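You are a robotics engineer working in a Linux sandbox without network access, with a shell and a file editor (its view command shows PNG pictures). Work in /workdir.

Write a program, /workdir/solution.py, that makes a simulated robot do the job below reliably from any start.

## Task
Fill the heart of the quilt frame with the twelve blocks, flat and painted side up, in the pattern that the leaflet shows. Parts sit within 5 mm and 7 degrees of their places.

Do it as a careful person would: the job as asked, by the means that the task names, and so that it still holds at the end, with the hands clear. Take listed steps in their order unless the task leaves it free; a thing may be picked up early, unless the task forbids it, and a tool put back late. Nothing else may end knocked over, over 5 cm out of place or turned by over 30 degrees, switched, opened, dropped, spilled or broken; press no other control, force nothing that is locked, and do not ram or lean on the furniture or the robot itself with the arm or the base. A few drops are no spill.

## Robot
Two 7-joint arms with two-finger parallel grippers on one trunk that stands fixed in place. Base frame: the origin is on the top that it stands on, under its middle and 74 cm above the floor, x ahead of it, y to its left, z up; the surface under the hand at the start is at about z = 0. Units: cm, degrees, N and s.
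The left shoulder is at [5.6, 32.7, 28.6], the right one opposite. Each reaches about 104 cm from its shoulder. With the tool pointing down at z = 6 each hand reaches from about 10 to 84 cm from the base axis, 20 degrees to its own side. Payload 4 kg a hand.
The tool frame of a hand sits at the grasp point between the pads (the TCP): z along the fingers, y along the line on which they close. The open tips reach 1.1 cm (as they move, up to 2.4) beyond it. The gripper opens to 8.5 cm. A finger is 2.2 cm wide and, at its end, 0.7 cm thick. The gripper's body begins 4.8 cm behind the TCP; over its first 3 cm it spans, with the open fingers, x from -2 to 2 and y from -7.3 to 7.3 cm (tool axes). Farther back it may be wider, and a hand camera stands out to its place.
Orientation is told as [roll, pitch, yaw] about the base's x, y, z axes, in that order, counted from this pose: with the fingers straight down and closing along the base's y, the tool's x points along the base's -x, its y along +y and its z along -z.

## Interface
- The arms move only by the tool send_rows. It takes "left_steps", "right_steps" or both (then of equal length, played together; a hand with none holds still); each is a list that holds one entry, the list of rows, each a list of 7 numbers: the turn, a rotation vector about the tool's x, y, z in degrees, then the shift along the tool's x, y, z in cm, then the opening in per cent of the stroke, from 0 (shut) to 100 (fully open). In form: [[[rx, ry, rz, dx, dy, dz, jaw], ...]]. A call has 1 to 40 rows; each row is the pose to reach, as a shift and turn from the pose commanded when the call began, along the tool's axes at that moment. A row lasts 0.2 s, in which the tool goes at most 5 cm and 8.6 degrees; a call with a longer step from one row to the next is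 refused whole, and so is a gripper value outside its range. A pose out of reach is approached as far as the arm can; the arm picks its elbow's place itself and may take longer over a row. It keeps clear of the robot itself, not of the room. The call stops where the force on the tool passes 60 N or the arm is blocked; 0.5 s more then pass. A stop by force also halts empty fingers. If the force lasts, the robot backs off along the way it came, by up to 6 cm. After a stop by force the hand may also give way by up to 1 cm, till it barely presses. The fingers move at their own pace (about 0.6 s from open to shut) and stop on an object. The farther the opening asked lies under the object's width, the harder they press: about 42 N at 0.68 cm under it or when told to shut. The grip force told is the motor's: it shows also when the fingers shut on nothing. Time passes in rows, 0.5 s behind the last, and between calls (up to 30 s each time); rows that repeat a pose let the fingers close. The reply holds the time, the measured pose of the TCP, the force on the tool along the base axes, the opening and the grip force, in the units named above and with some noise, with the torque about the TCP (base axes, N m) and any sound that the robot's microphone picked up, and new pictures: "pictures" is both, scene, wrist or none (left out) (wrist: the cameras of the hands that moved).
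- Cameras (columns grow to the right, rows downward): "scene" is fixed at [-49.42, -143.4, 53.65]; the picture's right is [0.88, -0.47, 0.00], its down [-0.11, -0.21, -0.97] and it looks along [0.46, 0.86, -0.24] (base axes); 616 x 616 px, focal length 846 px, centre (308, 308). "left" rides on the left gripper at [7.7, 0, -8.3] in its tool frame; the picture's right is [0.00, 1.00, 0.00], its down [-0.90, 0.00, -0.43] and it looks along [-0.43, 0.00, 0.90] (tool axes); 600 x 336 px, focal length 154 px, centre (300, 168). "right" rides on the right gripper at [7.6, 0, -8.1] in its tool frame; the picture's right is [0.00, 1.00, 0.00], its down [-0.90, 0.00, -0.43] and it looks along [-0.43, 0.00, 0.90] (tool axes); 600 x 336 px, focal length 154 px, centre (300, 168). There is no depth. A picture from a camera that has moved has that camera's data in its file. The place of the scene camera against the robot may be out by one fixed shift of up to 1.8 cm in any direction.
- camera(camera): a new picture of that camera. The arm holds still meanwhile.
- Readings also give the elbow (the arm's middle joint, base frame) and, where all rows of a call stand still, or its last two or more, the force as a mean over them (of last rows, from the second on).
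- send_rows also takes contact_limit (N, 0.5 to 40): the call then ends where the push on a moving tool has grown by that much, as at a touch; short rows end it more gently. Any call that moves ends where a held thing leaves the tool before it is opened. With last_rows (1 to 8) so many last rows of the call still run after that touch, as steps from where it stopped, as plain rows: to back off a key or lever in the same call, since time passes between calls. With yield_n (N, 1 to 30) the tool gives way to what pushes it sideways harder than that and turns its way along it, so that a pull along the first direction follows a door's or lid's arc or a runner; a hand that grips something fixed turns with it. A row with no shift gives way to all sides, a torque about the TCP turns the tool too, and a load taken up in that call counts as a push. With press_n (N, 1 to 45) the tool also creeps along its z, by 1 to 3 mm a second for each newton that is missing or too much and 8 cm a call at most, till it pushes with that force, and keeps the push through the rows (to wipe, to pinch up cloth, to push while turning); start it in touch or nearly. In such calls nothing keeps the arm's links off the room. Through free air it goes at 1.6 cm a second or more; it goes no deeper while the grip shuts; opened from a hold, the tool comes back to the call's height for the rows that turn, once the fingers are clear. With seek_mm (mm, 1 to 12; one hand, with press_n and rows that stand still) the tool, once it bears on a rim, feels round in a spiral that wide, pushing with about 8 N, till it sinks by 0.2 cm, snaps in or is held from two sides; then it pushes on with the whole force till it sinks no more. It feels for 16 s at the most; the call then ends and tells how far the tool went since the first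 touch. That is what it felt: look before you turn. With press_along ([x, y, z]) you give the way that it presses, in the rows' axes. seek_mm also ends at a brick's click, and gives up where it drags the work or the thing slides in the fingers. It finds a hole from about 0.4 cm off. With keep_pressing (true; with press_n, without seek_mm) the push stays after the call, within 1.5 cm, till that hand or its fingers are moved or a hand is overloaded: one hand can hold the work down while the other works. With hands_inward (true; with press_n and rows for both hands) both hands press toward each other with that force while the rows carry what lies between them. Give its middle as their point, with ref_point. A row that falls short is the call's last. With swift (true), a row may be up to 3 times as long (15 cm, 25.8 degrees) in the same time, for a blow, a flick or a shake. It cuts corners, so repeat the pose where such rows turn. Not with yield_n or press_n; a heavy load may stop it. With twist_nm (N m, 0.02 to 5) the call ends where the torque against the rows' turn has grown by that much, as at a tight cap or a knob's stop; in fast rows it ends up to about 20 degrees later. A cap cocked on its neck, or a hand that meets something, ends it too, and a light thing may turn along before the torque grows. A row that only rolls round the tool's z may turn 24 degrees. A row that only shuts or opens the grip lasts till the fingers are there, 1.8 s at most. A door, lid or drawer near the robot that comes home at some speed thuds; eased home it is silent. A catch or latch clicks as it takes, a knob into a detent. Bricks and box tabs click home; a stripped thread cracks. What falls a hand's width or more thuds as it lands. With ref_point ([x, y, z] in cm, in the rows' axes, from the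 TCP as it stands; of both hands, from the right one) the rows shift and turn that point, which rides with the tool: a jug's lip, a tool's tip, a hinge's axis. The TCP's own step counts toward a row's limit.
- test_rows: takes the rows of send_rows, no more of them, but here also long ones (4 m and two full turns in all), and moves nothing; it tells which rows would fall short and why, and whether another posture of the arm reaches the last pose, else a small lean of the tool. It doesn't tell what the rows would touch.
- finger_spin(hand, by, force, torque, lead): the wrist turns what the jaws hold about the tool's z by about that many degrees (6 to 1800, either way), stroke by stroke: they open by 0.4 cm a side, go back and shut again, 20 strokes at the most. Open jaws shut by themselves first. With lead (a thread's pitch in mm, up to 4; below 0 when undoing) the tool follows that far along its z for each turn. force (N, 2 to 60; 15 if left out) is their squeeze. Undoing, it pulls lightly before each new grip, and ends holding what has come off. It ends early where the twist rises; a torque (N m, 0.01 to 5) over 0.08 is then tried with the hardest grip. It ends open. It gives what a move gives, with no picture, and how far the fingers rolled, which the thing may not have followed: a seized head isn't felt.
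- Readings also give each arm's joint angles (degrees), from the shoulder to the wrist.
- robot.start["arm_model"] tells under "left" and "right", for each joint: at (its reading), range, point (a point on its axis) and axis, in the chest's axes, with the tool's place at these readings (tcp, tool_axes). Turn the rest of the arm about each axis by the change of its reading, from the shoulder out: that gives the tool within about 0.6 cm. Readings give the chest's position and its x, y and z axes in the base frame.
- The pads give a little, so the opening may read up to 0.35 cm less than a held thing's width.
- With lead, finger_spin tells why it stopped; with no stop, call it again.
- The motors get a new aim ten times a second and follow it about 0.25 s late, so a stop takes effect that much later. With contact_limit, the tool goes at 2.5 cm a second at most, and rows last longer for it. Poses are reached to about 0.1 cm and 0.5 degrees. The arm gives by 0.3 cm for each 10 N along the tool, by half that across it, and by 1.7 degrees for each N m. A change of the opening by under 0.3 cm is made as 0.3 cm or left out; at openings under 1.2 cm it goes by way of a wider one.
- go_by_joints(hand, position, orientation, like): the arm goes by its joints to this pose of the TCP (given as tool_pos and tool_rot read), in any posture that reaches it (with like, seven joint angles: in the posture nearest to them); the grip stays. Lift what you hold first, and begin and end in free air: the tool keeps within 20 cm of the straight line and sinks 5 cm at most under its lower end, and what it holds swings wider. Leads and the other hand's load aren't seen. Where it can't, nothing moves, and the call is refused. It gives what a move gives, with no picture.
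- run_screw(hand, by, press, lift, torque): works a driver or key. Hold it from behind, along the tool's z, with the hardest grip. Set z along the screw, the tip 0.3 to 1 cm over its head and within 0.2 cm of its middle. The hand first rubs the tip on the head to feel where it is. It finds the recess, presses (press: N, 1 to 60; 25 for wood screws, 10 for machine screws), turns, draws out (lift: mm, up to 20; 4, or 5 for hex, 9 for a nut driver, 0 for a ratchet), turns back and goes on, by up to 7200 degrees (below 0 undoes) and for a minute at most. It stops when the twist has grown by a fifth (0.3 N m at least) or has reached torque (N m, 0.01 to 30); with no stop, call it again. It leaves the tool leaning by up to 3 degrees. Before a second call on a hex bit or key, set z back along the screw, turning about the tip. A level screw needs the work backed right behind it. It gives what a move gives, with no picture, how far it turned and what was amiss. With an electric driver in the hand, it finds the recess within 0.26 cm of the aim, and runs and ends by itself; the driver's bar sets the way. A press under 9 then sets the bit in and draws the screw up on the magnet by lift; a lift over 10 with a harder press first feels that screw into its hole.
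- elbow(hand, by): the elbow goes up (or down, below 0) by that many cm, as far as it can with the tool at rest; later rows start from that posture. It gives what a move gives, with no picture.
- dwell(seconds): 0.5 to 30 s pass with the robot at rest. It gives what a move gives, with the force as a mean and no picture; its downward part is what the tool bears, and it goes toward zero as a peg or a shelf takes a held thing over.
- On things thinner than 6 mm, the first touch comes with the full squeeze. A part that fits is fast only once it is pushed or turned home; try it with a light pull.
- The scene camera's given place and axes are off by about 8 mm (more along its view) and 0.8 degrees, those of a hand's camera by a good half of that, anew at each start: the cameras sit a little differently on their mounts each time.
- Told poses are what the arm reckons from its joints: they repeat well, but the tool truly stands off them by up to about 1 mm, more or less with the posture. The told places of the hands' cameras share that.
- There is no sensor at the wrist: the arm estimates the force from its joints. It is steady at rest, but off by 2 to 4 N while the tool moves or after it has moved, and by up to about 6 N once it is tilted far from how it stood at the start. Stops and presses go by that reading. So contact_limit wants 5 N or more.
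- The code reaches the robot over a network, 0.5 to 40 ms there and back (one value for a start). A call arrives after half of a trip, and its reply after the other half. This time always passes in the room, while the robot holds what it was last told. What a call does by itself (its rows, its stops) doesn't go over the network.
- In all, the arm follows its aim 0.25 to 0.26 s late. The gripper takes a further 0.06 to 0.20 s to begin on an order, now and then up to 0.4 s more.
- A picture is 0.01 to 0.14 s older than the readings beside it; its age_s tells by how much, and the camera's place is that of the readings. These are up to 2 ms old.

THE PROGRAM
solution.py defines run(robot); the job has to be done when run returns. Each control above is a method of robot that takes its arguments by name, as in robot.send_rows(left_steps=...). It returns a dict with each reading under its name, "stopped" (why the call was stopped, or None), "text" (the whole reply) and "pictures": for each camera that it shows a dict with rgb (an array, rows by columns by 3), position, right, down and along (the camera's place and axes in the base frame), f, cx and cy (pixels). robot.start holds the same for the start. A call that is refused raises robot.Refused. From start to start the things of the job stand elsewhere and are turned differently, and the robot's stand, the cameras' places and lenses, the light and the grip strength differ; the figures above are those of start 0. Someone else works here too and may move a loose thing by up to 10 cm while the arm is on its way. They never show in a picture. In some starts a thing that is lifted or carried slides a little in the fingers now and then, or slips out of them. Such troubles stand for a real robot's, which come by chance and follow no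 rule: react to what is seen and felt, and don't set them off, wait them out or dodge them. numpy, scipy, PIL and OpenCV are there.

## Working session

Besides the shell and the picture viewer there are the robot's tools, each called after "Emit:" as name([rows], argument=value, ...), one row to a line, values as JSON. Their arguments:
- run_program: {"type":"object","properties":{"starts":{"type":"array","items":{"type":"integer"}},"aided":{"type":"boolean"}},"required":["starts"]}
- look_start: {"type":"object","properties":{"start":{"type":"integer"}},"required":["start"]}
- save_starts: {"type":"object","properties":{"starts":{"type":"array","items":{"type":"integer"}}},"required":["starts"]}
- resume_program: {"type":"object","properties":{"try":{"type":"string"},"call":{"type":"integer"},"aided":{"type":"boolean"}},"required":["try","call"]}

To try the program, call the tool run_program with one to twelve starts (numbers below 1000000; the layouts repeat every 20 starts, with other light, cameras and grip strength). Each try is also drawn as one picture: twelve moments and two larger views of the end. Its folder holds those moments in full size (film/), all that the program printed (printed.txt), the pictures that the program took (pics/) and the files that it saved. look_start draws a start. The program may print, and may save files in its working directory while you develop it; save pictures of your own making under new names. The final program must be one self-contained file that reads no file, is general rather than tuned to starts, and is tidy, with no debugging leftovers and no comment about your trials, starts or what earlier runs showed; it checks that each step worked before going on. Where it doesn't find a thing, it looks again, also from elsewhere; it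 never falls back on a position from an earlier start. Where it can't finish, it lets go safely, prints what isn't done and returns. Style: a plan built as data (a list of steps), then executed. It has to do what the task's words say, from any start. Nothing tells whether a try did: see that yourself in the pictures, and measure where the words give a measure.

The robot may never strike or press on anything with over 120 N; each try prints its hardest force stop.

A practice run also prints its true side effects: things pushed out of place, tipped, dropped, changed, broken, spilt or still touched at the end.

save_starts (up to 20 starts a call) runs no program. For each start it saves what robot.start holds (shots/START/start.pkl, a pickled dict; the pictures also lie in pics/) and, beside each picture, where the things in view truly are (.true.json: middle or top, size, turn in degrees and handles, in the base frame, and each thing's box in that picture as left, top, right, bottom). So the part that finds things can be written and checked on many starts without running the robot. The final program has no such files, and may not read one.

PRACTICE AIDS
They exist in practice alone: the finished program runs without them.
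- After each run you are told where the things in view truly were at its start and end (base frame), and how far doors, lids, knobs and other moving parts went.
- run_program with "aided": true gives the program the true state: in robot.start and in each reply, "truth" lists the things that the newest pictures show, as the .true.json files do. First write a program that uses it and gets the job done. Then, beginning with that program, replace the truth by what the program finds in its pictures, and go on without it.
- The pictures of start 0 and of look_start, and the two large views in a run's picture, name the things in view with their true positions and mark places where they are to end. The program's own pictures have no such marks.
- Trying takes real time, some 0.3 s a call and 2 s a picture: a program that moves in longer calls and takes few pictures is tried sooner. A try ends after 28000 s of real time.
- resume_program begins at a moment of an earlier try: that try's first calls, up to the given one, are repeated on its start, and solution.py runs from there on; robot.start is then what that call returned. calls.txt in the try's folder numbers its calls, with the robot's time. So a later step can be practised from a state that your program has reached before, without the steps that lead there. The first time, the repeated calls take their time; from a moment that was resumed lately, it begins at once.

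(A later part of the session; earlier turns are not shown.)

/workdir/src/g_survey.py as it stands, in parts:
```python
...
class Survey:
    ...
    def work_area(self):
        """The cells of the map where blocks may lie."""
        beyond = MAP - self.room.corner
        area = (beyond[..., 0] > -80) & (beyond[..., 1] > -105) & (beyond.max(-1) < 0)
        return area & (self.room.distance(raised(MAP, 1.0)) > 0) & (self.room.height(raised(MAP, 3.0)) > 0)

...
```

```bash
cd /workdir && cat src/c_vision.py
```

```text
# ---------------------------------------------------------------- pictures

# Colours as log(red / green) and log(blue / green), counted from the table's.
TINTS = [("table", 0.0, 0.0), ("grey", 0.09, 0.09), ("pink", 0.45, 0.24), ("red", 1.25, 0.26), ("red", 0.68, 0.08),
         ("teal", -0.53, 0.11), ("wood", 0.22, -0.15), ("brown", 0.5, -0.35)]
CELL = 0.4          # of the maps of the table
MAP = np.stack(np.meshgrid(np.arange(-12, 100, CELL), np.arange(-90, 120, CELL), indexing="ij"), -1)
BEARINGS = np.arange(0, 360, 3)
COMPASS = np.stack([np.cos(np.radians(BEARINGS)), np.sin(np.radians(BEARINGS))], 1)
EDGE_NOISE = 0.4    # pixels


def finger_shapes(opening):
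    """The corners, in the tool's axes, of the parts of the hand that its own camera sees."""
    inner, tip = opening / 2, np.interp(opening, [0, 3.3, 5.6, 8.5], [2.39, 2.35, 2.25, 1.1])
    parts = [[(1.1, inner, tip), (1.1, inner + 0.8, tip), (1.1, inner + 1.3, tip - 3.8), (1.1, inner, tip - 3.8)],
             [(2.0, inner + 0.1, tip - 3.7), (2.0, inner + 1.5, tip - 3.7), (2.0, 2.2, -7.5), (2.0, 0.7, -7.5)],
             [(1.4, inner + 1.0, tip - 3.5), (1.4, inner + 3.0, tip - 4.2), (1.4, 7.3, -7.5), (1.4, 2.0, -7.5)],
             [(2.6, 0.0, -4.9), (2.6, 3.0, -4.9), (2.6, 3.0, -7.5), (2.6, 0.0, -7.5)]]
    return [np.r_[part, part * [-1, 1, 1]] * [1, side, 1] for part in np.array(parts) for side in (-1, 1)]


def told_place(picture):
    place = pose(*picture["position"])
    place[:3, :3] = Rotation.from_matrix(np.stack([picture[axis] for axis in ("right", "down", "along")], 1)).as_matrix()
    return place


class Camera:
    """A hand's camera: its told place on the tool, how far it sits off that, and how it renders the table's green."""

    def __init__(self, mount):
        self.mount, self.error = mount, np.eye(4)
        self.calibrated = False
        self.green = None


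class View:
    """One picture of a hand's camera."""

    def __init__(self, picture, camera, opening):
        self.camera, self.opening = camera, opening
        self.rgb = picture["rgb"].astype(np.float32)
        self.focal, self.centre = picture["f"], np.array([picture["cx"], picture["cy"]]) - 0.5
        self.told = told_place(picture)
        self.tool = self.told @ np.linalg.inv(camera.mount)
        self.colours = self.sort_colours()

    @property
    def eye(self):
        return self.told @ self.camera.error

    def pixels(self, points, eye=None):
        local = carried(np.linalg.inv(self.eye if eye is None else eye), points)
        return local[..., :2] / np.maximum(local[..., 2:], 0.5) * self.focal + self.centre

    def ground(self, pixels, z):
        """Where the pixels' rays meet the level z."""
        rays = raised((pixels - self.centre) / self.focal, 1) @ self.eye[:3, :3].T
        return self.eye[:2, 3] + rays[..., :2] * (self.eye[2, 3] - z) / np.maximum(-rays[..., 2:], 0.01)

    def grain(self, point):
        """The size of a pixel at that point."""
        steps = self.pixels(point + np.eye(3)[:2] * 0.1) - self.pixels(point)
        return 0.1 / np.sqrt(max(abs(np.linalg.det(steps)), 1e-9))

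    def sort_colours(self):
        shade = np.log(cv2.GaussianBlur(self.rgb, (0, 0), 0.7) + 4)
        light, tint = shade[..., 1], shade[..., [0, 2]] - shade[..., 1:2]
        if self.camera.green is None:
            rough = cv2.GaussianBlur(tint, (0, 0), 3)[:len(tint) // 2].reshape(-1, 2)
            rough = rough[(rough[:, 0] > -0.3) & (rough[:, 0] < 0.1) & (rough[:, 1] > -0.35)]
            self.camera.green = np.median(rough[rough.sum(1) < np.quantile(rough.sum(1), 0.2)], 0)
        tint = tint - self.camera.green
        nearest = np.argmin([((tint - np.float32(entry[1:])) ** 2).sum(-1) for entry in TINTS], 0)
        names = np.array([entry[0] for entry in TINTS])[nearest]
        colours = {name: names == name for name, _, _ in TINTS}
        usual = np.median(light[colours["table"]]) if colours["table"].any() else np.median(light)
        colours["table"] &= (light > usual - 0.9) & (np.linalg.norm(tint, axis=-1) < 0.1)
        table = colours["table"].astype(np.float32)
        nearby = (cv2.blur(light * table, (41, 41)) + 0.01 * usual) / (cv2.blur(table, (41, 41)) + 0.01)
        colours["white"] = (light > nearby + 0.22) & (np.linalg.norm(tint - TINTS[1][1:], axis=-1) < 0.16)
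        colours["dark"] = (light < usual - 0.5) & (colours["grey"] | colours["brown"])
        colours["paper"] = colours["grey"] & ~colours["dark"]
        return colours

    def hidden(self, bodies=(), margin=2):
        """The pixels that the hand or one of the convex bodies covers, and those at the picture's border."""
        mask = np.zeros(self.rgb.shape[:2], np.uint8)
        fingers = [carried(self.tool, shape) for shape in finger_shapes(self.opening)]
        for corners in [*fingers, *bodies]:
            local = carried(np.linalg.inv(self.eye), corners)
            front, back = local[local[:, 2] >= 1], local[local[:, 2] < 1]
            cuts = [a + (b - a) * (a[2] - 1) / (a[2] - b[2]) for a in front for b in back]
            if len(front):
                outline = self.pixels(np.array([*front, *cuts]), np.eye(4))
                cv2.fillConvexPoly(mask, cv2.convexHull(np.round(outline).astype(np.int32)), 1)
        if not self.camera.calibrated:
            mask = cv2.dilate(mask, np.ones((25, 25), np.uint8))
        mask[[0, -1]] = mask[:, [0, -1]] = 1
        return cv2.dilate(mask, np.ones((2 * margin + 1,) * 2, np.uint8)) > 0

    def chart(self, colour, z, bodies=()):
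        """A map of the level z: 1 where this picture shows the colour, -1 where it doesn't, 0 where it can't tell."""
        picture = np.where(self.colours[colour], 1, -1).astype(np.float32) * ~self.hidden(bodies)
        pixels = self.pixels(raised(MAP, z)).astype(np.float32)
        near = np.linalg.norm(MAP - self.eye[:2, 3], axis=-1) < 2.2 * (self.eye[2, 3] - z)
        return cv2.remap(picture, pixels[..., 0], pixels[..., 1], cv2.INTER_LINEAR) * near


@dataclass(eq=False)
class Edges:
    """Points on a thing's edges, in its own axes, with the pixels where a picture has them and the edges' normals."""
    view: View
    points: np.ndarray
    pixels: np.ndarray
    normals: np.ndarray
    sought: int

    def misses(self, place, eye=None):
        return ((self.view.pixels(carried(place, self.points), eye) - self.pixels) * self.normals).sum(1) / EDGE_NOISE


def trace_edges(view, shape, place, hidden, reach):
    """Look for a shape's edges within reach pixels of where they are expected: the colour inside them ends there."""
    points, normals = [np.zeros((0, 3))], [np.zeros((0, 2))]
    for ends in shape.edges(between(place, view.eye)[:3, 3]):
        first, last = view.pixels(carried(place, ends))
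        length = np.linalg.norm(last - first)
        if 7 < length < 1500:
            corner = max(3 / length, 0.35 / np.linalg.norm(ends[1] - ends[0]))
            points.append(ends[0] + np.linspace(corner, 1 - corner, int(length / 3))[:, None] * (ends[1] - ends[0]))
            normals.append(np.tile((last - first) / length @ [[0, 1], [-1, 0]], (len(points[-1]), 1)))
    points, normals = np.concatenate(points), np.concatenate(normals)
    pixels = view.pixels(carried(place, points))
    free = map_coordinates(hidden.astype(np.uint8), pixels.T[::-1], order=0, cval=1) == 0
    points, normals, pixels = points[free], normals[free], pixels[free]
    across = np.arange(-reach - 2.5, reach + 2.6, 0.25)
    spots = (pixels[:, None, None] + across[:, None, None] * normals[:, None, None]
             + np.array([-1, 0, 1])[:, None] * normals[:, None, None, ::-1] * [1, -1])
    profiles = np.stack([map_coordinates(view.rgb[..., c], [spots[..., 1], spots[..., 0]], order=1, mode="nearest").mean(2)
                         for c in range(3)], -1)
    # The first clear departure from the colour inside counts, measured against the picture's grain and shading.
    inside = profiles[:, :4].mean(1, keepdims=True)
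    noise = 9 * np.eye(3) + 4 + 0.001 * inside.transpose(0, 2, 1) @ inside
    departure = np.linalg.norm((profiles - inside) @ np.linalg.cholesky(np.linalg.inv(noise)), axis=-1)
    early, across = departure / (departure + 8), across[2:-2]
    rough = across[np.argmax((early[:, 4:] - early[:, :-4]) * (abs(across) <= reach), 1)]
    rise = (departure[:, 4:] - departure[:, :-4]) * (abs(across) <= reach + 1.25)
    peak = np.argmax(rise * (abs(across - rough[:, None] - 0.25) <= 0.75), 1)
    top = rise[np.arange(len(peak)), peak]
    weight = np.maximum(rise - 0.4 * top[:, None], 0) * (abs(across - across[peak, None]) <= 1.25) + 1e-9
    pixels = pixels + normals * (weight @ across / weight.sum(1))[:, None]
    clear = top > 0.8
    return Edges(view, points[clear], pixels[clear], normals[clear], len(points))


@dataclass(eq=False)
class Sighting:
    shape: object
    place: np.ndarray
    edges: Edges
    doubt: np.ndarray       # of x, y, z, roll, pitch and yaw, in the thing's axes

    @property
    def grain(self):
        return self.edges.view.grain(self.place[:3, 3])

    @property
    def agreement(self):
        """The share of the edge points in sight that lie where they should."""
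        return (abs(self.edges.misses(self.place)) < 2).sum() / max(self.edges.sought, 8)


NEAR, WIDE = (3, 2, 1.5), (9, 6, 3, 1.5)       # the reaches of a fit's rounds


def fit_in_all(views, shape, guess, spread, hiddens, reaches):
    """Move a shape from the guess, by about the spread along and about its axes, till it matches the pictures."""
    place = guess
    for reach in reaches:
        traced = [trace_edges(view, shape, place, hidden, reach) for view, hidden in zip(views, hiddens)]
        change, doubt = solve(lambda values: np.concatenate([edges.misses(guess @ pose(*values)) for edges in traced]), spread)
        place = guess @ pose(*change)
    return [Sighting(shape, place, edges, doubt) for edges in traced]


def fit(view, shape, guess, spread, hidden, reaches=NEAR):
    return fit_in_all([view], shape, guess, spread, [hidden], reaches)[0]


def match_outline(outline, colour):
    """The kind of block of that colour, with x, y and yaw, that is most like a convex outline, and how far it is off."""
    middle = centre_of(outline)
    extents = ((outline - middle) @ COMPASS.T).max(0)
    best = None
    for kind in (kind for kind in KINDS if kind.colour == colour):
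        own = centre_of(kind.outline)
        wanted = ((grown(kind.outline, -0.2) - own) @ COMPASS.T).max(0) + 0.2
        off = extents - np.array([np.roll(wanted, i) for i in range(len(BEARINGS))])
        costs = off.std(1) + 0.4 * abs(off.mean(1))
        yaw = BEARINGS[np.argmin(costs)]
        if best is None or costs.min() < best[0]:
            best = costs.min(), kind, middle - pose(yaw=yaw)[:2, :2] @ own, yaw
    return best


def find_blocks(view, bodies, z=THICK):
    """The blocks whose whole painted face shows at the level z, clear of the bodies."""
    hidden, found = view.hidden(bodies), []
    for colour in ("pink", "red", "teal", "white"):
        patches = cv2.morphologyEx(view.colours[colour].astype(np.uint8), cv2.MORPH_OPEN, np.ones((2, 2), np.uint8))
        for contour in cv2.findContours(patches, cv2.RETR_EXTERNAL, cv2.CHAIN_APPROX_NONE)[0]:
            contour = contour[:, 0]
            if cv2.contourArea(contour) < 35 or hidden[contour[:, 1], contour[:, 0]].mean() > 0.15:
                continue
            outline = cv2.convexHull(view.ground(contour - 0.5, z).astype(np.float32))[:, 0]
            off, kind, middle, yaw = match_outline(outline, colour)
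            grain = view.grain(np.r_[middle, z])
            if grain < 0.36 and off < 0.15 + 0.7 * grain:
                seen = fit(view, kind, pose(*middle, z, yaw=yaw), (0.3, 0.3, 0.02, 0.01, 0.01, 6), hidden, (2.5, 1.5))
                if seen.agreement > 0.65:
                    found.append(seen)
    return found


def best_match(chart, areas, yaws):
    """Where areas (outlines with weights, later ones on top) fit a map best: the score in cm2, x, y and yaw."""
    half = int(max(np.linalg.norm(outline, axis=1).max() for outline, _ in areas) / CELL) + 2
    best = (-np.inf,)
    for yaw in yaws:
        template = np.zeros((2 * half + 1,) * 2, np.float32)
        for outline, weight in areas:
            corners = outline @ pose(yaw=yaw)[:2, :2].T / CELL + half
            cv2.fillPoly(template, [np.round(corners[:, ::-1] * 16).astype(np.int32)], weight, shift=4)
        scores = cv2.filter2D(chart.astype(np.float32), -1, template, borderType=cv2.BORDER_CONSTANT)
        cell = np.unravel_index(np.argmax(scores), scores.shape)
        best = max(best, (scores[cell] * CELL ** 2, *MAP[cell], yaw))
    return best


def find_frame(views, bodies):
    """Roughly where the frame lies, by its dark top around the heart; None if the pictures don't show it."""
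    chart = np.clip(sum(view.chart("dark", RIM, bodies) for view in views), -1, 1)
    areas = [(grown(BORDER, 1.5), -1), (BORDER, 1), (HEART, -1)]
    _, _, _, yaw = best_match(chart, areas, range(0, 360, 10))
    score, x, y, yaw = best_match(chart, areas, range(yaw - 6, yaw + 7, 2))
    return pose(x, y, yaw=yaw) if score > 250 else None


def find_corner(views):
    """The x and y at which the table ends at the back wall and at the left wall."""
    table = np.any([view.chart("table", 0) > 0.5 for view in views], 0)
    table = cv2.morphologyEx(table.astype(np.uint8), cv2.MORPH_OPEN, np.ones((3, 3), np.uint8))
    corner = []
    for axis, places in enumerate((MAP[:, 0, 0], MAP[0, :, 1])):
        lengths = table.sum(1 - axis) * CELL
        corner.append(places[np.argmax(np.cumsum(np.minimum(lengths / 8, 1) - 0.4))] + CELL / 2)
    return np.array(corner)


SHEET_WIDTH, SHEET_HEIGHT, SHEET_LEAN, SHEET_DEPTH = 42.0, 26.5, 14.0, 19.3


def find_leaflets(views, corner):
    """The leaflets that stand facing the robot, by the white strips at their feet; each origin is the foot's middle."""
    chart = np.clip(sum(view.chart("paper", 0) for view in views), -1, 1)
    chart *= (MAP[..., 0] > 25) & (MAP[..., 0] < corner[0] - 8) & (MAP[..., 1] < corner[1] - 2)
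    half, found = SHEET_WIDTH / 2, []
    areas = [(rectangle(1.6, half + 3), -1), (rectangle(0.8, half) + [0.8, 0], 2)]
    for _ in range(2):
        score, x, y, yaw = best_match(chart, areas, range(-8, 9))
        if score > 50:
            found.append(pose(x, y, yaw=yaw))
            chart *= abs(MAP[..., 1] - y) > half + 6
    return found


def leaflet_corners(foot):
    profile = [(0, 0), (SHEET_LEAN, SHEET_HEIGHT), (SHEET_DEPTH, SHEET_HEIGHT), (SHEET_DEPTH, 0)]
    return carried(foot, np.array([(x, side * SHEET_WIDTH / 2, z) for x, z in profile for side in (-1, 1)]))


def gather(sightings, apart=2.2):
    """The sightings in groups, one for each thing, with the sharpest sighting first."""
    groups = []
    for seen in sorted(sightings, key=lambda seen: seen.grain):
        same = [group for group in groups if (group[0].shape is FRAME) == (seen.shape is FRAME)
                and np.linalg.norm(group[0].place[:2, 3] - seen.place[:2, 3]) < apart]
        if not same:
            groups.append([seen])
        elif same[0][0].shape is seen.shape:
            same[0].append(seen)
    return groups


def calibrate(camera, groups):
    """Find the camera's error with which its pictures agree on where the things lie; tell how sure that is."""
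    groups = [group for group in groups if len(group) > 1 or group[0].shape is FRAME]
    starts, terms = [], []
    for i, group in enumerate(groups):
        x, y, _, _, _, yaw = numbers(group[0].place)
        starts.append(pose(x, y, 0 if group[0].shape is FRAME else THICK, yaw=yaw))
        for seen in group:
            turn = max(seen.shape.turns, key=lambda turn: np.trace(between(starts[i] @ turn, seen.place)))
            terms.append((i, turn, seen.edges))

    def misses(values):
        error = pose(*values[:6])
        places = [start @ pose(x, y, yaw=yaw) for start, (x, y, yaw) in zip(starts, values[6:].reshape(-1, 3))]
        return np.concatenate([np.zeros(0)] + [edges.misses(places[i] @ turn, edges.view.told @ error) for i, turn, edges in terms])

    values, doubt = solve(misses, [1] * 6 + [3, 3, 10] * len(groups))
    camera.error = pose(*values[:6])
    return doubt[:6]


# ---------------------------------------------------------------- blocks that lie anyhow

STRAY_RANGE = 14    # a block that has fallen or been moved lies this near to where it was


class Relief:
    """Things that lie flat on the table, from above. Each is an outline, a level and the colours of its top and sides."""
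    FINE = CELL / 4

    def __init__(self, prisms):
        self.levels, self.tops, self.sides = map(np.array, zip((0.0, "table", "table"), *(entry[1:] for entry in prisms)))
        self.map = np.zeros(np.array(MAP.shape[:2]) * 4, np.uint8)
        for index, (outline, *_) in enumerate(prisms, 1):
            cv2.fillPoly(self.map, [np.round((outline - MAP[0, 0])[:, ::-1] / self.FINE * 16).astype(np.int32)], index, shift=4)

    def thing(self, points):
        cells = np.clip(np.round((points[..., :2] - MAP[0, 0]) / self.FINE).astype(int), 0, np.array(self.map.shape) - 1)
        return self.map[cells[..., 0], cells[..., 1]]

    def level(self, points):
        return self.levels[self.thing(points)]


class Evidence:
    """What a picture shows of wood, of one paint and of sharp edges that the known things don't explain."""

    def __init__(self, view, colour, relief, bodies):
        self.view = view
        pixels = np.stack(np.meshgrid(*map(np.arange, view.rgb.shape[1::-1])), -1)
        ground = view.ground(pixels, 0)
        rate = view.ground(pixels, 1) - ground
        things, self.levels = np.zeros(pixels.shape[:2], int), np.zeros(pixels.shape[:2])
        for z in np.arange(0.05, FLOOR + THICK, 0.1):
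            thing = relief.thing(ground + z * rate)
            hit = relief.levels[thing] > z
            things[hit], self.levels[hit] = thing[hit], z
        on_top, visible = relief.levels[things] < self.levels + 0.11, ~view.hidden(bodies)

        shows = {**view.colours, "wood": view.colours["wood"] | view.colours["brown"],
                 "white": view.colours["white"] | view.colours["paper"]}
        expected = np.where(on_top, relief.tops[things], relief.sides[things])
        explained = np.any([shows[name] & (cv2.dilate(np.uint8(expected == name), None) > 0)
                            for name in {*relief.tops, *relief.sides}], 0)
        self.wood, self.paint = (cv2.GaussianBlur(np.where(shows[name], 1.0 - explained, -0.4 - 0.6 * explained) * visible, (0, 0), 1)
                                 for name in ("wood", colour))

        light = np.log(view.rgb.sum(-1) + 120)
        fine, coarse = (np.hypot(*np.gradient(cv2.GaussianBlur(light, (0, 0), blur))) for blur in (0.8, 2.5))
        known = cv2.morphologyEx(np.uint8(2 * things + on_top), cv2.MORPH_GRADIENT, np.ones((5, 5), np.uint8)) > 0
        lines = np.clip((fine - coarse - 0.004) / 0.02, 0, 1) * (visible & ~known)
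        self.lines = cv2.GaussianBlur(lines, (0, 0), 0.8) + cv2.GaussianBlur(lines, (0, 0), 3)

        telling = (np.maximum(self.wood, self.paint) > 0.8) | (shows["wood"] & (self.lines > 0.6))
        self.clues = (ground + rate * (self.levels[..., None] + 1))[telling]

    def shown(self, places, points, normals):
        """For points on a block's faces in each pose: their pixels, and how squarely they face the eye; 0 if hidden."""
        eyes = np.linalg.solve(places, self.view.eye[:, 3:])[:, None, :3, 0]
        facing = np.maximum((unit(eyes - points) * normals).sum(-1), 0)
        points = points @ places[:, :3, :3].transpose(0, 2, 1) + places[:, None, :3, 3]
        pixels = np.clip(np.round(self.view.pixels(points))[..., ::-1], 0, np.array(self.levels.shape) - 1).astype(int)
        pixels = pixels[..., 0], pixels[..., 1]
        return pixels, facing * (points[..., 2] > self.levels[pixels] - 0.2)

    def support(self, kind, places):
        """For each pose of a block: the area that the picture bears out, the area that it denies, and the edges' length it shows."""
        points, normals, areas = kind.patches
        pixels, facing = self.shown(places, points, normals)
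        gains = np.where(normals[:, 2] > 0.5, self.paint[pixels], self.wood[pixels]) * facing * areas
        points, normals, lengths = kind.borders
        pixels, facing = self.shown(places, points, normals)
        return np.maximum(gains, 0).sum(1), np.maximum(-gains, 0).sum(1), ((self.lines[pixels] - 0.2) * facing) @ lengths


def find_stray(kind, spot, views, relief, bodies):
    """Roughly the pose in which a block near the spot best explains the pictures; None if they don't show one."""
    random = np.random.default_rng(0)
    evidence = [Evidence(view, kind.colour, relief, bodies) for view in views]
    clues = np.concatenate([one.clues for one in evidence])
    clues = clues[np.linalg.norm(clues - spot, axis=1) < STRAY_RANGE]
    if len(clues) < 30:
        return None

    def shaken(places, shift, turn):
        shakes = np.tile(np.eye(4), (len(places), 1, 1))
        shakes[:, :3, :3] = Rotation.from_rotvec(random.normal(0, turn, (len(places), 3)), degrees=True).as_matrix()
        shakes[:, :3, 3] = random.normal(0, shift, (len(places), 3))
        return places @ pose(*kind.middle) @ shakes @ pose(*-kind.middle)

    def sunk(places):
        points = kind.skin @ places[:, :3, :3].transpose(0, 2, 1) + places[:, None, :3, 3]
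        return (relief.level(points) - points[..., 2]).max(1)

    def support(places):
        return np.mean([one.support(kind, places) for one in evidence], 0)

    def scores(places):
        borne_out, denied, edges = support(places)
        middles = places @ np.r_[kind.middle, 1]
        lofty = np.clip(middles[:, 2] - relief.level(middles) - THICK / 2, 0, 1)
        return borne_out - denied + 0.5 * edges - 3 * np.clip(abs(sunk(places)) - 0.15, 0, 1) - 1.5 * lofty

    attitudes = [pose(), pose(roll=180)] * 2 + [pose(roll=90), pose(roll=-90), pose(pitch=90), pose(pitch=-90)]
    places = shaken(np.array([pose(*clue, yaw=random.uniform(0, 360)) @ attitudes[i % 8] @ pose(*-kind.middle)
                              for i, clue in enumerate(random.choice(clues, 4000))]), 0.8, 10)
    places[:, 2, 3] += sunk(places)
    values = np.concatenate([scores(some) for some in np.split(places, 10)])
    for count, size in zip(np.geomspace(120, 8, 36).astype(int), np.geomspace(1, 0.15, 36)):
        places, values = places[np.argsort(-values)[:count]], -np.sort(-values)[:count]
        tried = shaken(np.repeat(places, 600 // count, 0), 0.35 * size, 10 * size)
        results = scores(tried).reshape(count, -1)
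        better = results.max(1) > values
        places[better] = tried.reshape(count, -1, 4, 4)[np.arange(count), results.argmax(1)][better]
        values = np.maximum(values, results.max(1))
    best = places[np.argmax(values)]
    borne_out, denied, edges = support(best[None])[:, 0]
    trace("   rough", numbers(best), "borne %.1f denied %.1f edges %.1f sunk %.2f" % (borne_out, denied, edges, sunk(best[None])[0]), len(clues), np.sort(values)[::-1][[0, -1]])
    return best if borne_out + 0.5 * edges > max(2, 3 * denied) else None
```

```bash
cd /workdir && sed -i 's/area = (beyond\[..., 0\] > -80) & (beyond\[..., 1\] > -105) & (beyond.max(-1) < 0)/area = self.room.on_table(MAP) \& (beyond[..., 1] > -105)/' src/g_survey.py && sed -n 208,218p src/g_survey.py && ./build.sh && cat tmp/ev.sh tmp/tr.sh tmp/mk_inject.sh && cat tmp/inject.py 2>/dev/null; ls tmp
```

```text
        self.loose.append(Block(kind, level(seen.place, THICK), seen.grain))
        return self.loose[-1] if abs(change[5]) < 8 else None

    def work_area(self):
        """The cells of the map where blocks may lie."""
        beyond = MAP - self.room.corner
        area = self.room.on_table(MAP) & (beyond[..., 1] > -105)
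        return area & (self.room.distance(raised(MAP, 1.0)) > 0) & (self.room.height(raised(MAP, 3.0)) > 0)

    def find(self, kind):
        """The loose blocks of that kind; if none is known, look wherever the table hasn't been seen bare."""
#!/bin/bash
for d in /workdir/runs/$(printf %03d $1)_start*; do echo "== $(basename $d)"; grep -E "SLIP|TROUBLE|DISTRUST|stray|STOPPED|REFUSED|search|slide|TEXT|INJECT|TRUTH|retrieve|rough" $d/trace.txt | cut -c1-${2:-150}; done
#!/bin/bash
# tr.sh RUN START FROM TO [exclude-regex]
grep -Ev "${5:-POSTURE}" /workdir/runs/$(printf %03d $1)_start$2/trace.txt | awk -F'[][]' -v a=$3 -v b=$4 '$2>=a && $2<=b' | sed 's/  */ /g' | cut -c1-${W:-190}
#!/bin/bash
# usage: mk_inject.sh "SEED, P_DROP, SPREAD, HIGH, LEAN = ..."
cd /workdir; ./build.sh; echo "SEED, P_DROP, SPREAD, HIGH, LEAN = $1" >> solution.py; cat tmp/inject.py >> solution.py


# practice only: drop blocks on purpose
_RNG = np.random.default_rng(SEED)
_fetch = Job.fetch; _DROPS = Counter()
def _dropping_fetch(self, block, move):
    if not _fetch(self, block, move): return False
    arm = move.arm; n = len(self.survey.laid)
    if _DROPS[n] < 1 and _RNG.random() < P_DROP:
        _DROPS[n] += 1
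        off = _RNG.normal(0, SPREAD, 2); way = unit(_RNG.normal(size=2)) * _RNG.uniform(0, 1.5)
        start = pose(*off, _RNG.uniform(0, HIGH)) @ arm.aim
        start[:3, :3] = pose(roll=_RNG.normal(0, LEAN), pitch=_RNG.normal(0, LEAN), yaw=_RNG.normal(0, 15))[:3, :3] @ start[:3, :3]
        start = lifted(start, max(0, CRUISE + 0.4 - ends_of(start[None], arm.load)[..., 2].min()))
        j, ok = arm.chain.follow(arm.joints, start)
        if not ok[0] or arm.clearance(j, arm.other.body(arm.other.joints), arm.load)[0][0] < 4: return True
        arm.steer(lifted(arm.aim, 1.5), start)
        jaw = arm.jaw; arm.jaw = (arm.load.width + 1.2) / JAW
        arm.steer(pose(*(way * 3)) @ arm.aim, step=max(np.linalg.norm(way), 0.01), rest=2)
        trace("INJECTED DROP", block.kind.name)
        arm.jaw = jaw; arm.steer(arm.aim, rest=3)
    return True
Job.fetch = _dropping_fetch
_locate = Survey.locate
def _told_locate(self, stray):
    place = _locate(self, stray)
    t = _LOG[-1][2].get("truth") or []
    t = [x for x in (t["things"] if isinstance(t, dict) else t) if x["name"].startswith(stray.kind.name)]
    if t: trace("TRUTH", {k: v for k, v in min(t, key=lambda x: np.linalg.norm(x["centre"][:2] - stray.spot)).items() if k in ("centre", "yaw", "tilt")}, "found", None if place is None else (carried(place, stray.kind.middle), round(slope(place))))
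    return place
Survey.locate = _told_locate
a.png
b.png
ba.pkl
ba.py
bias.py
bias2.py
bias3.py
blk.py
calls.py
col.py
collect.py
dbg.py
ev.py
ev.sh
exp.py
exp_deep.py
exp_drag.py
exp_head.py
exp_slip.py
fits_12_11.pkl
fits_12_9.pkl
fits_9_0.pkl
fits_9_3.pkl
fits_9_4.pkl
home.py
hyst.py
inject.py
kin.py
kin_old.py
lay.py
load1.pkl
load2.pkl
m0.png
m1.png
m2.png
m3.png
mk_inject.sh
o1.txt
o2.txt
q.py
r1.py
ref.py
room.py
room2.py
src_v1
src_v2
t1.py
t2.py
t3.py
t4.py
t5.py
t6.py
tr.sh
tri.py
```

Emit:
run_program(starts=[30,24,32,33,39,35])

```text
start 30: the program ran to its end; ended at 817 s after 392 calls; force stops 0; side effects: none; picture: runs/016_start30/film.png
truly, at the start (base frame, cm): quilt frame middle [20.5, 9.7, 1.8], turned -87.0 degrees; pink long wedge block middle [36.3, -32.4, 0.9], turned 166.0 degrees; pink long wedge block middle [1.9, 49.9, 0.9], turned -16.0 degrees; teal wide slant block middle [36.1, 46.6, 0.9], turned -117.0 degrees; teal wide slant block middle [12.7, -7.3, 0.9], turned 170.0 degrees; red short wedge block middle [29.3, -17.5, 0.9], turned 106.0 degrees; red short wedge block middle [1.6, 22.7, 0.9], turned -21.0 degrees; pink slim slant block middle [14.3, -15.8, 0.9], turned 120.0 degrees; pink slim slant block middle [27.0, 43.1, 0.9], turned -11.0 degrees; red square block middle [21.2, 26.6, 0.9], turned -86.0 degrees; white square block middle [7.2, -21.8, 0.9], turned 121.0 degrees; white square block middle [29.8, 35.3, 0.9], turned 160.0 degrees; red square block middle [46.1, -20.2, 0.9], turned 38.0 degrees; leaflet middle [44.3, 6.5, 13.3], turned -90.0 degrees
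truly, at the end (base frame, cm): quilt frame middle [20.5, 9.7, 1.8], turned -87.0 degrees; pink long wedge block middle [18.2, 6.0, 3.5], turned -42.0 degrees; pink long wedge block middle [17.8, 13.3, 3.5], turned -132.0 degrees; teal wide slant block middle [23.7, 14.6, 3.5], turned -42.0 degrees; teal wide slant block middle [24.2, 5.1, 3.5], turned -132.0 degrees; red short wedge block middle [24.7, 18.3, 3.5], turned -42.0 degrees; red short wedge block middle [25.6, 1.7, 3.5], turned -132.0 degrees; pink slim slant block middle [27.3, 13.8, 3.5], turned -86.0 degrees; pink slim slant block middle [27.7, 6.5, 3.5], turned -87.0 degrees; red square block middle [19.2, 9.6, 3.5], turned -42.0 degrees; white square block middle [21.5, 12.1, 3.5], turned -42.0 degrees; white square block middle [21.7, 7.4, 3.5], turned 48.0 degrees; red square block middle [23.9, 9.8, 3.5], turned 48.0 degrees; white arrow shaft middle [25.8, -49.0, 1.2], turned 0.0 degrees; white arrow feather middle [30.0, -40.1, 0.5], turned 8.0 degrees; round sign middle [25.8, -66.5, 2.1], turned -90.0 degrees
All twelve blocks lie in the heart.
cpu 57

start 24: the program ran to its end; ended at 616 s after 319 calls; force stops 0; side effects: none; picture: runs/016_start24/film.png
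truly, at the start (base frame, cm): quilt frame middle [39.0, 7.2, 1.8], turned -90.0 degrees; pink long wedge block middle [34.3, -31.1, 0.9], turned 104.0 degrees; pink long wedge block middle [39.2, 25.1, 0.9], turned 3.0 degrees; teal wide slant block middle [51.7, 34.1, 0.9], turned 175.0 degrees; teal wide slant block middle [15.5, -4.8, 0.9], turned -157.0 degrees; red short wedge block middle [19.6, -25.3, 0.9], turned -24.0 degrees; red short wedge block middle [46.8, 44.2, 0.9], turned 91.0 degrees; pink slim slant block middle [56.1, -21.8, 0.9], turned 119.0 degrees; pink slim slant block middle [25.2, 34.5, 0.9], turned 78.0 degrees; red square block middle [15.2, 24.9, 0.9], turned 42.0 degrees; white square block middle [32.8, -12.0, 0.9], turned -36.0 degrees; white square block middle [36.8, 41.2, 0.9], turned 141.0 degrees; red square block middle [50.9, -32.3, 0.9], turned 113.0 degrees; leaflet middle [63.2, 5.5, 13.3], turned -90.0 degrees
truly, at the end (base frame, cm): quilt frame middle [39.0, 7.2, 1.8], turned -90.0 degrees; pink long wedge block middle [36.5, 10.8, 3.5], turned -135.0 degrees; pink long wedge block middle [36.5, 3.6, 3.5], turned -45.0 degrees; teal wide slant block middle [42.4, 11.9, 3.5], turned 135.0 degrees; teal wide slant block middle [42.4, 2.6, 3.5], turned -135.0 degrees; red short wedge block middle [43.8, 15.6, 3.5], turned -45.0 degrees; red short wedge block middle [43.6, -1.1, 3.5], turned -135.0 degrees; pink slim slant block middle [46.0, 10.7, 3.5], turned 91.0 degrees; pink slim slant block middle [46.0, 3.6, 3.5], turned -90.0 degrees; red square block middle [42.3, 7.1, 3.5], turned 45.0 degrees; white square block middle [40.0, 4.8, 3.5], turned -45.0 degrees; white square block middle [40.1, 9.6, 3.5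], turned 135.0 degrees; red square block middle [37.7, 7.3, 3.5], turned 135.0 degrees; white arrow shaft middle [35.8, -54.0, 1.2], turned 0.0 degrees; white arrow feather middle [40.0, -45.1, 0.5], turned 8.0 degrees; brown arrow head middle [28.9, -46.3, 0.5], turned -15.0 degrees
All twelve blocks lie in the heart.
cpu 38

start 32: the program ran to its end; ended at 613 s after 333 calls; force stops 0; side effects: none; picture: runs/016_start32/film.png
truly, at the start (base frame, cm): quilt frame middle [34.4, 6.7, 1.8], turned -86.0 degrees; pink long wedge block middle [42.0, -20.3, 0.9], turned 9.0 degrees; pink long wedge block middle [41.9, 22.9, 0.9], turned -179.0 degrees; teal wide slant block middle [34.1, 38.3, 0.9], turned 90.0 degrees; teal wide slant block middle [26.8, -18.5, 0.9], turned 21.0 degrees; red short wedge block middle [32.7, -27.5, 0.9], turned 169.0 degrees; red short wedge block middle [56.3, 47.1, 0.9], turned 17.0 degrees; pink slim slant block middle [46.0, -35.8, 0.9], turned -11.0 degrees; pink slim slant block middle [61.4, 35.2, 0.9], turned 51.0 degrees; red square block middle [11.7, 19.4, 0.9], turned 137.0 degrees; white square block middle [17.8, -31.0, 0.9], turned -81.0 degrees; white square block middle [25.1, 28.3, 0.9], turned 162.0 degrees; red square block middle [49.0, -28.9, 0.9], turned -103.0 degrees; leaflet middle [61.3, 1.9, 13.3], turned -90.0 degrees
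truly, at the end (base frame, cm): quilt frame middle [34.4, 6.7, 1.8], turned -86.0 degrees; pink long wedge block middle [32.2, 2.8, 3.5], turned -41.0 degrees; pink long wedge block middle [31.7, 10.0, 3.5], turned -131.0 degrees; teal wide slant block middle [37.5, 11.4, 3.5], turned 139.0 degrees; teal wide slant block middle [38.2, 2.2, 3.5], turned 49.0 degrees; red short wedge block middle [38.4, 15.2, 3.5], turned -41.0 degrees; red short wedge block middle [39.6, -1.3, 3.5], turned -131.0 degrees; pink slim slant block middle [41.1, 10.8, 3.5], turned 94.0 degrees; pink slim slant block middle [41.8, 3.5, 3.5], turned -85.0 degrees; red square block middle [37.8, 6.8, 3.5], turned 49.0 degrees; white square block middle [35.2, 9.0, 3.5], turned -131.0 degrees; white square block middle [35.6, 4.3, 3.5], turned 49.0 degrees; red square block middle [33.0, 6.5, 3.5], turned 49.0 degrees; white arrow shaft middle [35.8, -54.0, 1.2], turned 0.0 degrees; white arrow feather middle [40.0, -45.1, 0.5], turned 8.0 degrees; brown arrow head middle [28.9, -46.3, 0.5], turned -15.0 degrees
All twelve blocks lie in the heart.
cpu 30

start 33: the program ran to its end; ended at 567 s after 297 calls; force stops 0; side effects: none; picture: runs/016_start33/film.png
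truly, at the start (base frame, cm): quilt frame middle [36.0, 2.9, 1.8], turned -84.0 degrees; pink long wedge block middle [54.6, -18.8, 0.9], turned -9.0 degrees; pink long wedge block middle [41.7, 21.3, 0.9], turned 179.0 degrees; teal wide slant block middle [17.2, 42.5, 0.9], turned 2.0 degrees; teal wide slant block middle [14.2, -12.0, 0.9], turned 0.0 degrees; red short wedge block middle [36.8, -22.6, 0.9], turned 91.0 degrees; red short wedge block middle [26.5, 28.0, 0.9], turned 169.0 degrees; pink slim slant block middle [20.8, -34.8, 0.9], turned -59.0 degrees; pink slim slant block middle [32.2, 41.7, 0.9], turned -114.0 degrees; red square block middle [29.0, 20.8, 0.9], turned -3.0 degrees; white square block middle [32.2, -33.2, 0.9], turned -105.0 degrees; white square block middle [38.7, 29.4, 0.9], turned -60.0 degrees; red square block middle [43.6, -17.2, 0.9], turned 77.0 degrees; leaflet middle [61.7, 7.7, 13.3], turned -89.0 degrees
truly, at the end (base frame, cm): quilt frame middle [36.0, 2.9, 1.8], turned -84.0 degrees; pink long wedge block middle [33.2, 6.2, 3.5], turned -129.0 degrees; pink long wedge block middle [33.8, -0.9, 3.5], turned -39.0 degrees; teal wide slant block middle [39.1, 7.9, 3.5], turned -39.0 degrees; teal wide slant block middle [40.0, -1.4, 3.5], turned 51.0 degrees; red short wedge block middle [39.9, 11.6, 3.5], turned -39.0 degrees; red short wedge block middle [41.6, -4.8, 3.5], turned -128.0 degrees; pink slim slant block middle [42.8, 7.3, 3.5], turned -84.0 degrees; pink slim slant block middle [43.5, 0.1, 3.5], turned 96.0 degrees; red square block middle [34.7, 2.9, 3.5], turned -39.0 degrees; white square block middle [36.8, 5.4, 3.5], turned -39.0 degrees; white square block middle [37.3, 0.8, 3.5],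 turned -129.0 degrees; red square block middle [39.4, 3.3, 3.5], turned 51.0 degrees; white arrow shaft middle [35.8, -54.0, 1.2], turned 0.0 degrees; white arrow feather middle [40.0, -45.1, 0.5], turned 8.0 degrees; brown arrow head middle [28.9, -46.3, 0.5], turned -15.0 degrees
All twelve blocks lie in the heart.
cpu 26

start 39: the program ran to its end; ended at 621 s after 342 calls; force stops 0; side effects: none; picture: runs/016_start39/film.png
truly, at the start (base frame, cm): quilt frame middle [31.5, 10.4, 1.8], turned -83.0 degrees; pink long wedge block middle [39.9, -23.4, 0.9], turned -93.0 degrees; pink long wedge block middle [33.5, 48.4, 0.9], turned -19.0 degrees; teal wide slant block middle [38.1, 32.7, 0.9], turned 93.0 degrees; teal wide slant block middle [12.1, -3.3, 0.9], turned -158.0 degrees; red short wedge block middle [7.2, -21.0, 0.9], turned 120.0 degrees; red short wedge block middle [3.0, 24.2, 0.9], turned -22.0 degrees; pink slim slant block middle [19.4, -25.7, 0.9], turned -116.0 degrees; pink slim slant block middle [28.0, 33.5, 0.9], turned -55.0 degrees; red square block middle [44.3, 28.5, 0.9], turned 15.0 degrees; white square block middle [16.9, -18.6, 0.9], turned 14.0 degrees; white square block middle [43.7, 40.8, 0.9], turned -165.0 degrees; red square block middle [23.9, -10.5, 0.9], turned -27.0 degrees; leaflet middle [58.2, 10.5, 13.3], turned -90.0 degrees
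truly, at the end (base frame, cm): quilt frame middle [31.5, 10.4, 1.8], turned -83.0 degrees; pink long wedge block middle [29.5, 6.4, 3.5], turned -38.0 degrees; pink long wedge block middle [28.6, 13.6, 3.5], turned -128.0 degrees; teal wide slant block middle [34.4, 15.4, 3.5], turned 141.0 degrees; teal wide slant block middle [35.5, 6.1, 3.5], turned -128.0 degrees; red short wedge block middle [35.1, 19.1, 3.5], turned -39.0 degrees; red short wedge block middle [37.1, 2.7, 3.5], turned -128.0 degrees; pink slim slant block middle [38.2, 14.7, 3.5], turned -84.0 degrees; pink slim slant block middle [39.0, 7.5, 3.5], turned -82.0 degrees; red square block middle [30.2, 10.2, 3.5], turned -38.0 degrees; white square block middle [32.8, 8.2, 3.5], turned 51.0 degrees; white square block middle [32.2, 12.8, 3.5], turned 52.0 degrees; red square block middle [34.8, 10.8, 3.5], turned 51.0 degrees; leaflet middle [58.2, -66.5, 13.3], turned -90.0 degrees; white arrow feather middle [35.0, -40.1, 0.5], turned 8.0 degrees; white arrow shaft middle [30.8, -49.0, 1.2], turned 0.0 degrees
All twelve blocks lie in the heart.
cpu 37

start 35: the program ran to its end; ended at 499 s after 289 calls; force stops 0; side effects: none; picture: runs/016_start35/film.png
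truly, at the start (base frame, cm): quilt frame middle [33.8, 14.5, 1.8], turned -107.0 degrees; pink long wedge block middle [14.4, -19.2, 0.9], turned 123.0 degrees; pink long wedge block middle [43.3, 33.1, 0.9], turned 178.0 degrees; teal wide slant block middle [42.9, 48.3, 0.9], turned -14.0 degrees; teal wide slant block middle [38.5, -7.6, 0.9], turned -158.0 degrees; red short wedge block middle [38.3, -19.0, 0.9], turned 44.0 degrees; red short wedge block middle [15.4, 34.8, 0.9], turned 142.0 degrees; pink slim slant block middle [19.4, -7.2, 0.9], turned -85.0 degrees; pink slim slant block middle [30.9, 47.1, 0.9], turned -173.0 degrees; red square block middle [29.4, 53.9, 0.9], turned 158.0 degrees; white square block middle [50.6, -12.1, 0.9], turned 158.0 degrees; white square block middle [38.3, 41.4, 0.9], turned 110.0 degrees; red square block middle [30.7, -16.8, 0.9], turned -106.0 degrees; leaflet middle [62.5, 16.5, 13.3], turned -90.0 degrees
truly, at the end (base frame, cm): quilt frame middle [33.8, 14.5, 1.8], turned -107.0 degrees; pink long wedge block middle [32.6, 18.7, 3.5], turned -152.0 degrees; pink long wedge block middle [30.4, 11.8, 3.5], turned -62.0 degrees; teal wide slant block middle [38.5, 17.9, 3.5], turned -62.0 degrees; teal wide slant block middle [35.8, 9.0, 3.5], turned -152.0 degrees; red short wedge block middle [40.8, 21.1, 3.5], turned -61.0 degrees; red short wedge block middle [35.9, 5.2, 3.5], turned -152.0 degrees; pink slim slant block middle [41.7, 16.0, 3.5], turned -107.0 degrees; pink slim slant block middle [39.6, 9.0, 3.5], turned 73.0 degrees; red square block middle [37.1, 13.5, 3.5], turned 118.0 degrees; white square block middle [34.1, 11.9, 3.5], turned -152.0 degrees; white square block middle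 [35.5, 16.4, 3.5], turned 28.0 degrees; red square block middle [32.6, 14.9, 3.5], turned -62.0 degrees; white arrow shaft middle [35.8, -44.0, 1.2], turned 0.0 degrees; round sign middle [35.8, -61.5, 2.1], turned -90.0 degrees; leaflet middle [63.2, -61.5, 13.3], turned -90.0 degrees
All twelve blocks lie in the heart.
cpu 24
```

```bash
cd /workdir && tmp/ev.sh 16 200; cp -r src tmp/src_v3
```

```text
== 016_start24
[107] STOPPED send_rows stopped in row 4 (left hand): the held thing left the tool; the commanded pose is now the measured one
[107] SLIPPED the white square block has left the fingers [36.85 41.12]
[113]    rough [ 36.99  40.82   1.78   0.61   0.41 -45.26] borne 11.0 denied 0.0 edges 15.8 sunk 0.05 11942 [18.93 18.87]
[113] stray white square [36.85 41.12] [ 36.96  40.64   2.19  -0.42   0.93 -44.11]
[113] retrieve left width 3.2741125496954275 lean 1 to [ 37.2  26.    4.4   0.    0.  -90. ] cost 69
[121] TEXT left hand out of reach, approached as far as the arm can: row 16 (row 16: joint 6, 7 at its end (1 is at the shoulder); short by 0.4 cm and 5.0 degrees)
[130]    rough [37.14 26.67  1.8   1.2   0.98 88.91] borne 10.3 denied 0.3 edges 15.6 sunk 0.05 3056 [17.8  17.64]
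[130] stray white square [37.12 26.17] [37.14 26.67  1.8   1.2   0.98 88.91]
[130] retrieve left width 3.2741125496954275 lean 2 to [22.4  5.6  4.4  0.   0.   0. ] cost 92
== 016_start30
[42] search pink long wedge [-6.8 45.6]
[44] search pink long wedge [-12.  -11.2]
[47] search pink long wedge [59.6  6.4]
[52] search pink long wedge [ 59.6 -20.8]
[56] search pink long wedge [ 3.6 33.6]
[59] search pink long wedge [ -2.4 -45.6]
[63] search pink long wedge [  5.2 -32.4]
[67] search pink long wedge [34.  45.6]
[75] slide left [ 1.64 49.82  1.81] [ 3.91 -2.06 -0.  ] [13.52 -3.62  0.  ] lean 55 [-163.  -61. -124.  140.   -9.   39. -118.]
[87] stray pink long wedge [15.21 46.37] None
[137] TROUBLE the fingers shut to 2.26 cm on the red square block
[142] stray red square [21.35 26.69] None
[284] slide right [ 1.01 22.83  1.8 ] [0. 0. 0.] [-5.66 -5.66  0.  ] lean 12 [ 89.  46. -21.  84.  33.  53.  86.]
[294] stray red short wedge [-5.44 17.69] None
== 016_start32
[66] STOPPED go_by_joints stopped (right hand): the held thing left the tool; the commanded pose is now the measured one
[66] SLIPPED the red square block has left the fingers [43.58 -7.74]
[70] stray red square [43.58 -7.74] None
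[78] STOPPED go_by_joints stopped (right hand): the held thing left the tool; the commanded pose is now the measured one
[78] SLIPPED the red square block has left the fingers [42.   -7.56]
[82] stray red square [42.   -7.56] None
[216] slide left [55.63 46.62  1.79] [0. 0. 0.] [ 2.07 -7.73  0.  ] lean 25 [-159.  -48. -139.   94.   -7.   43.  103.]
[226] stray red short wedge [56.76 38.8 ] None
[255] STOPPED go_by_joints stopped (left hand): the held thing left the tool; the commanded pose is now the measured one
[255] SLIPPED the red short wedge block has left the fingers [ 42.78 -10.03]
[259] stray red short wedge [ 42.78 -10.03] None
== 016_start33
[173] slide right [17.1  42.54  1.79] [0. 0. 0.] [12.12 -7.    0.  ] lean 25 [ 77.  59.  -0.  56. -17.  44.  38.]
[185] stray teal wide slant [29.22 35.54] None
== 016_start35
[87] TROUBLE the fingers shut to 2.31 cm on the white square block
[92] stray white square [ 50.62 -12.1 ] None
== 016_start39
[148] TROUBLE the fingers shut to 2.23 cm on the red square block
[153] stray red square [ 23.73 -10.46] None
[219] slide right [ 2.14 24.52  1.79] [0. 0. 0.] [-4.   -6.93  0.  ] lean 25 [ 68.  83. -95.  92. 106. 105.  68.]
[231] stray red short wedge [-2.65 18.1 ] None
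[314] TROUBLE the frame is not where it was
```

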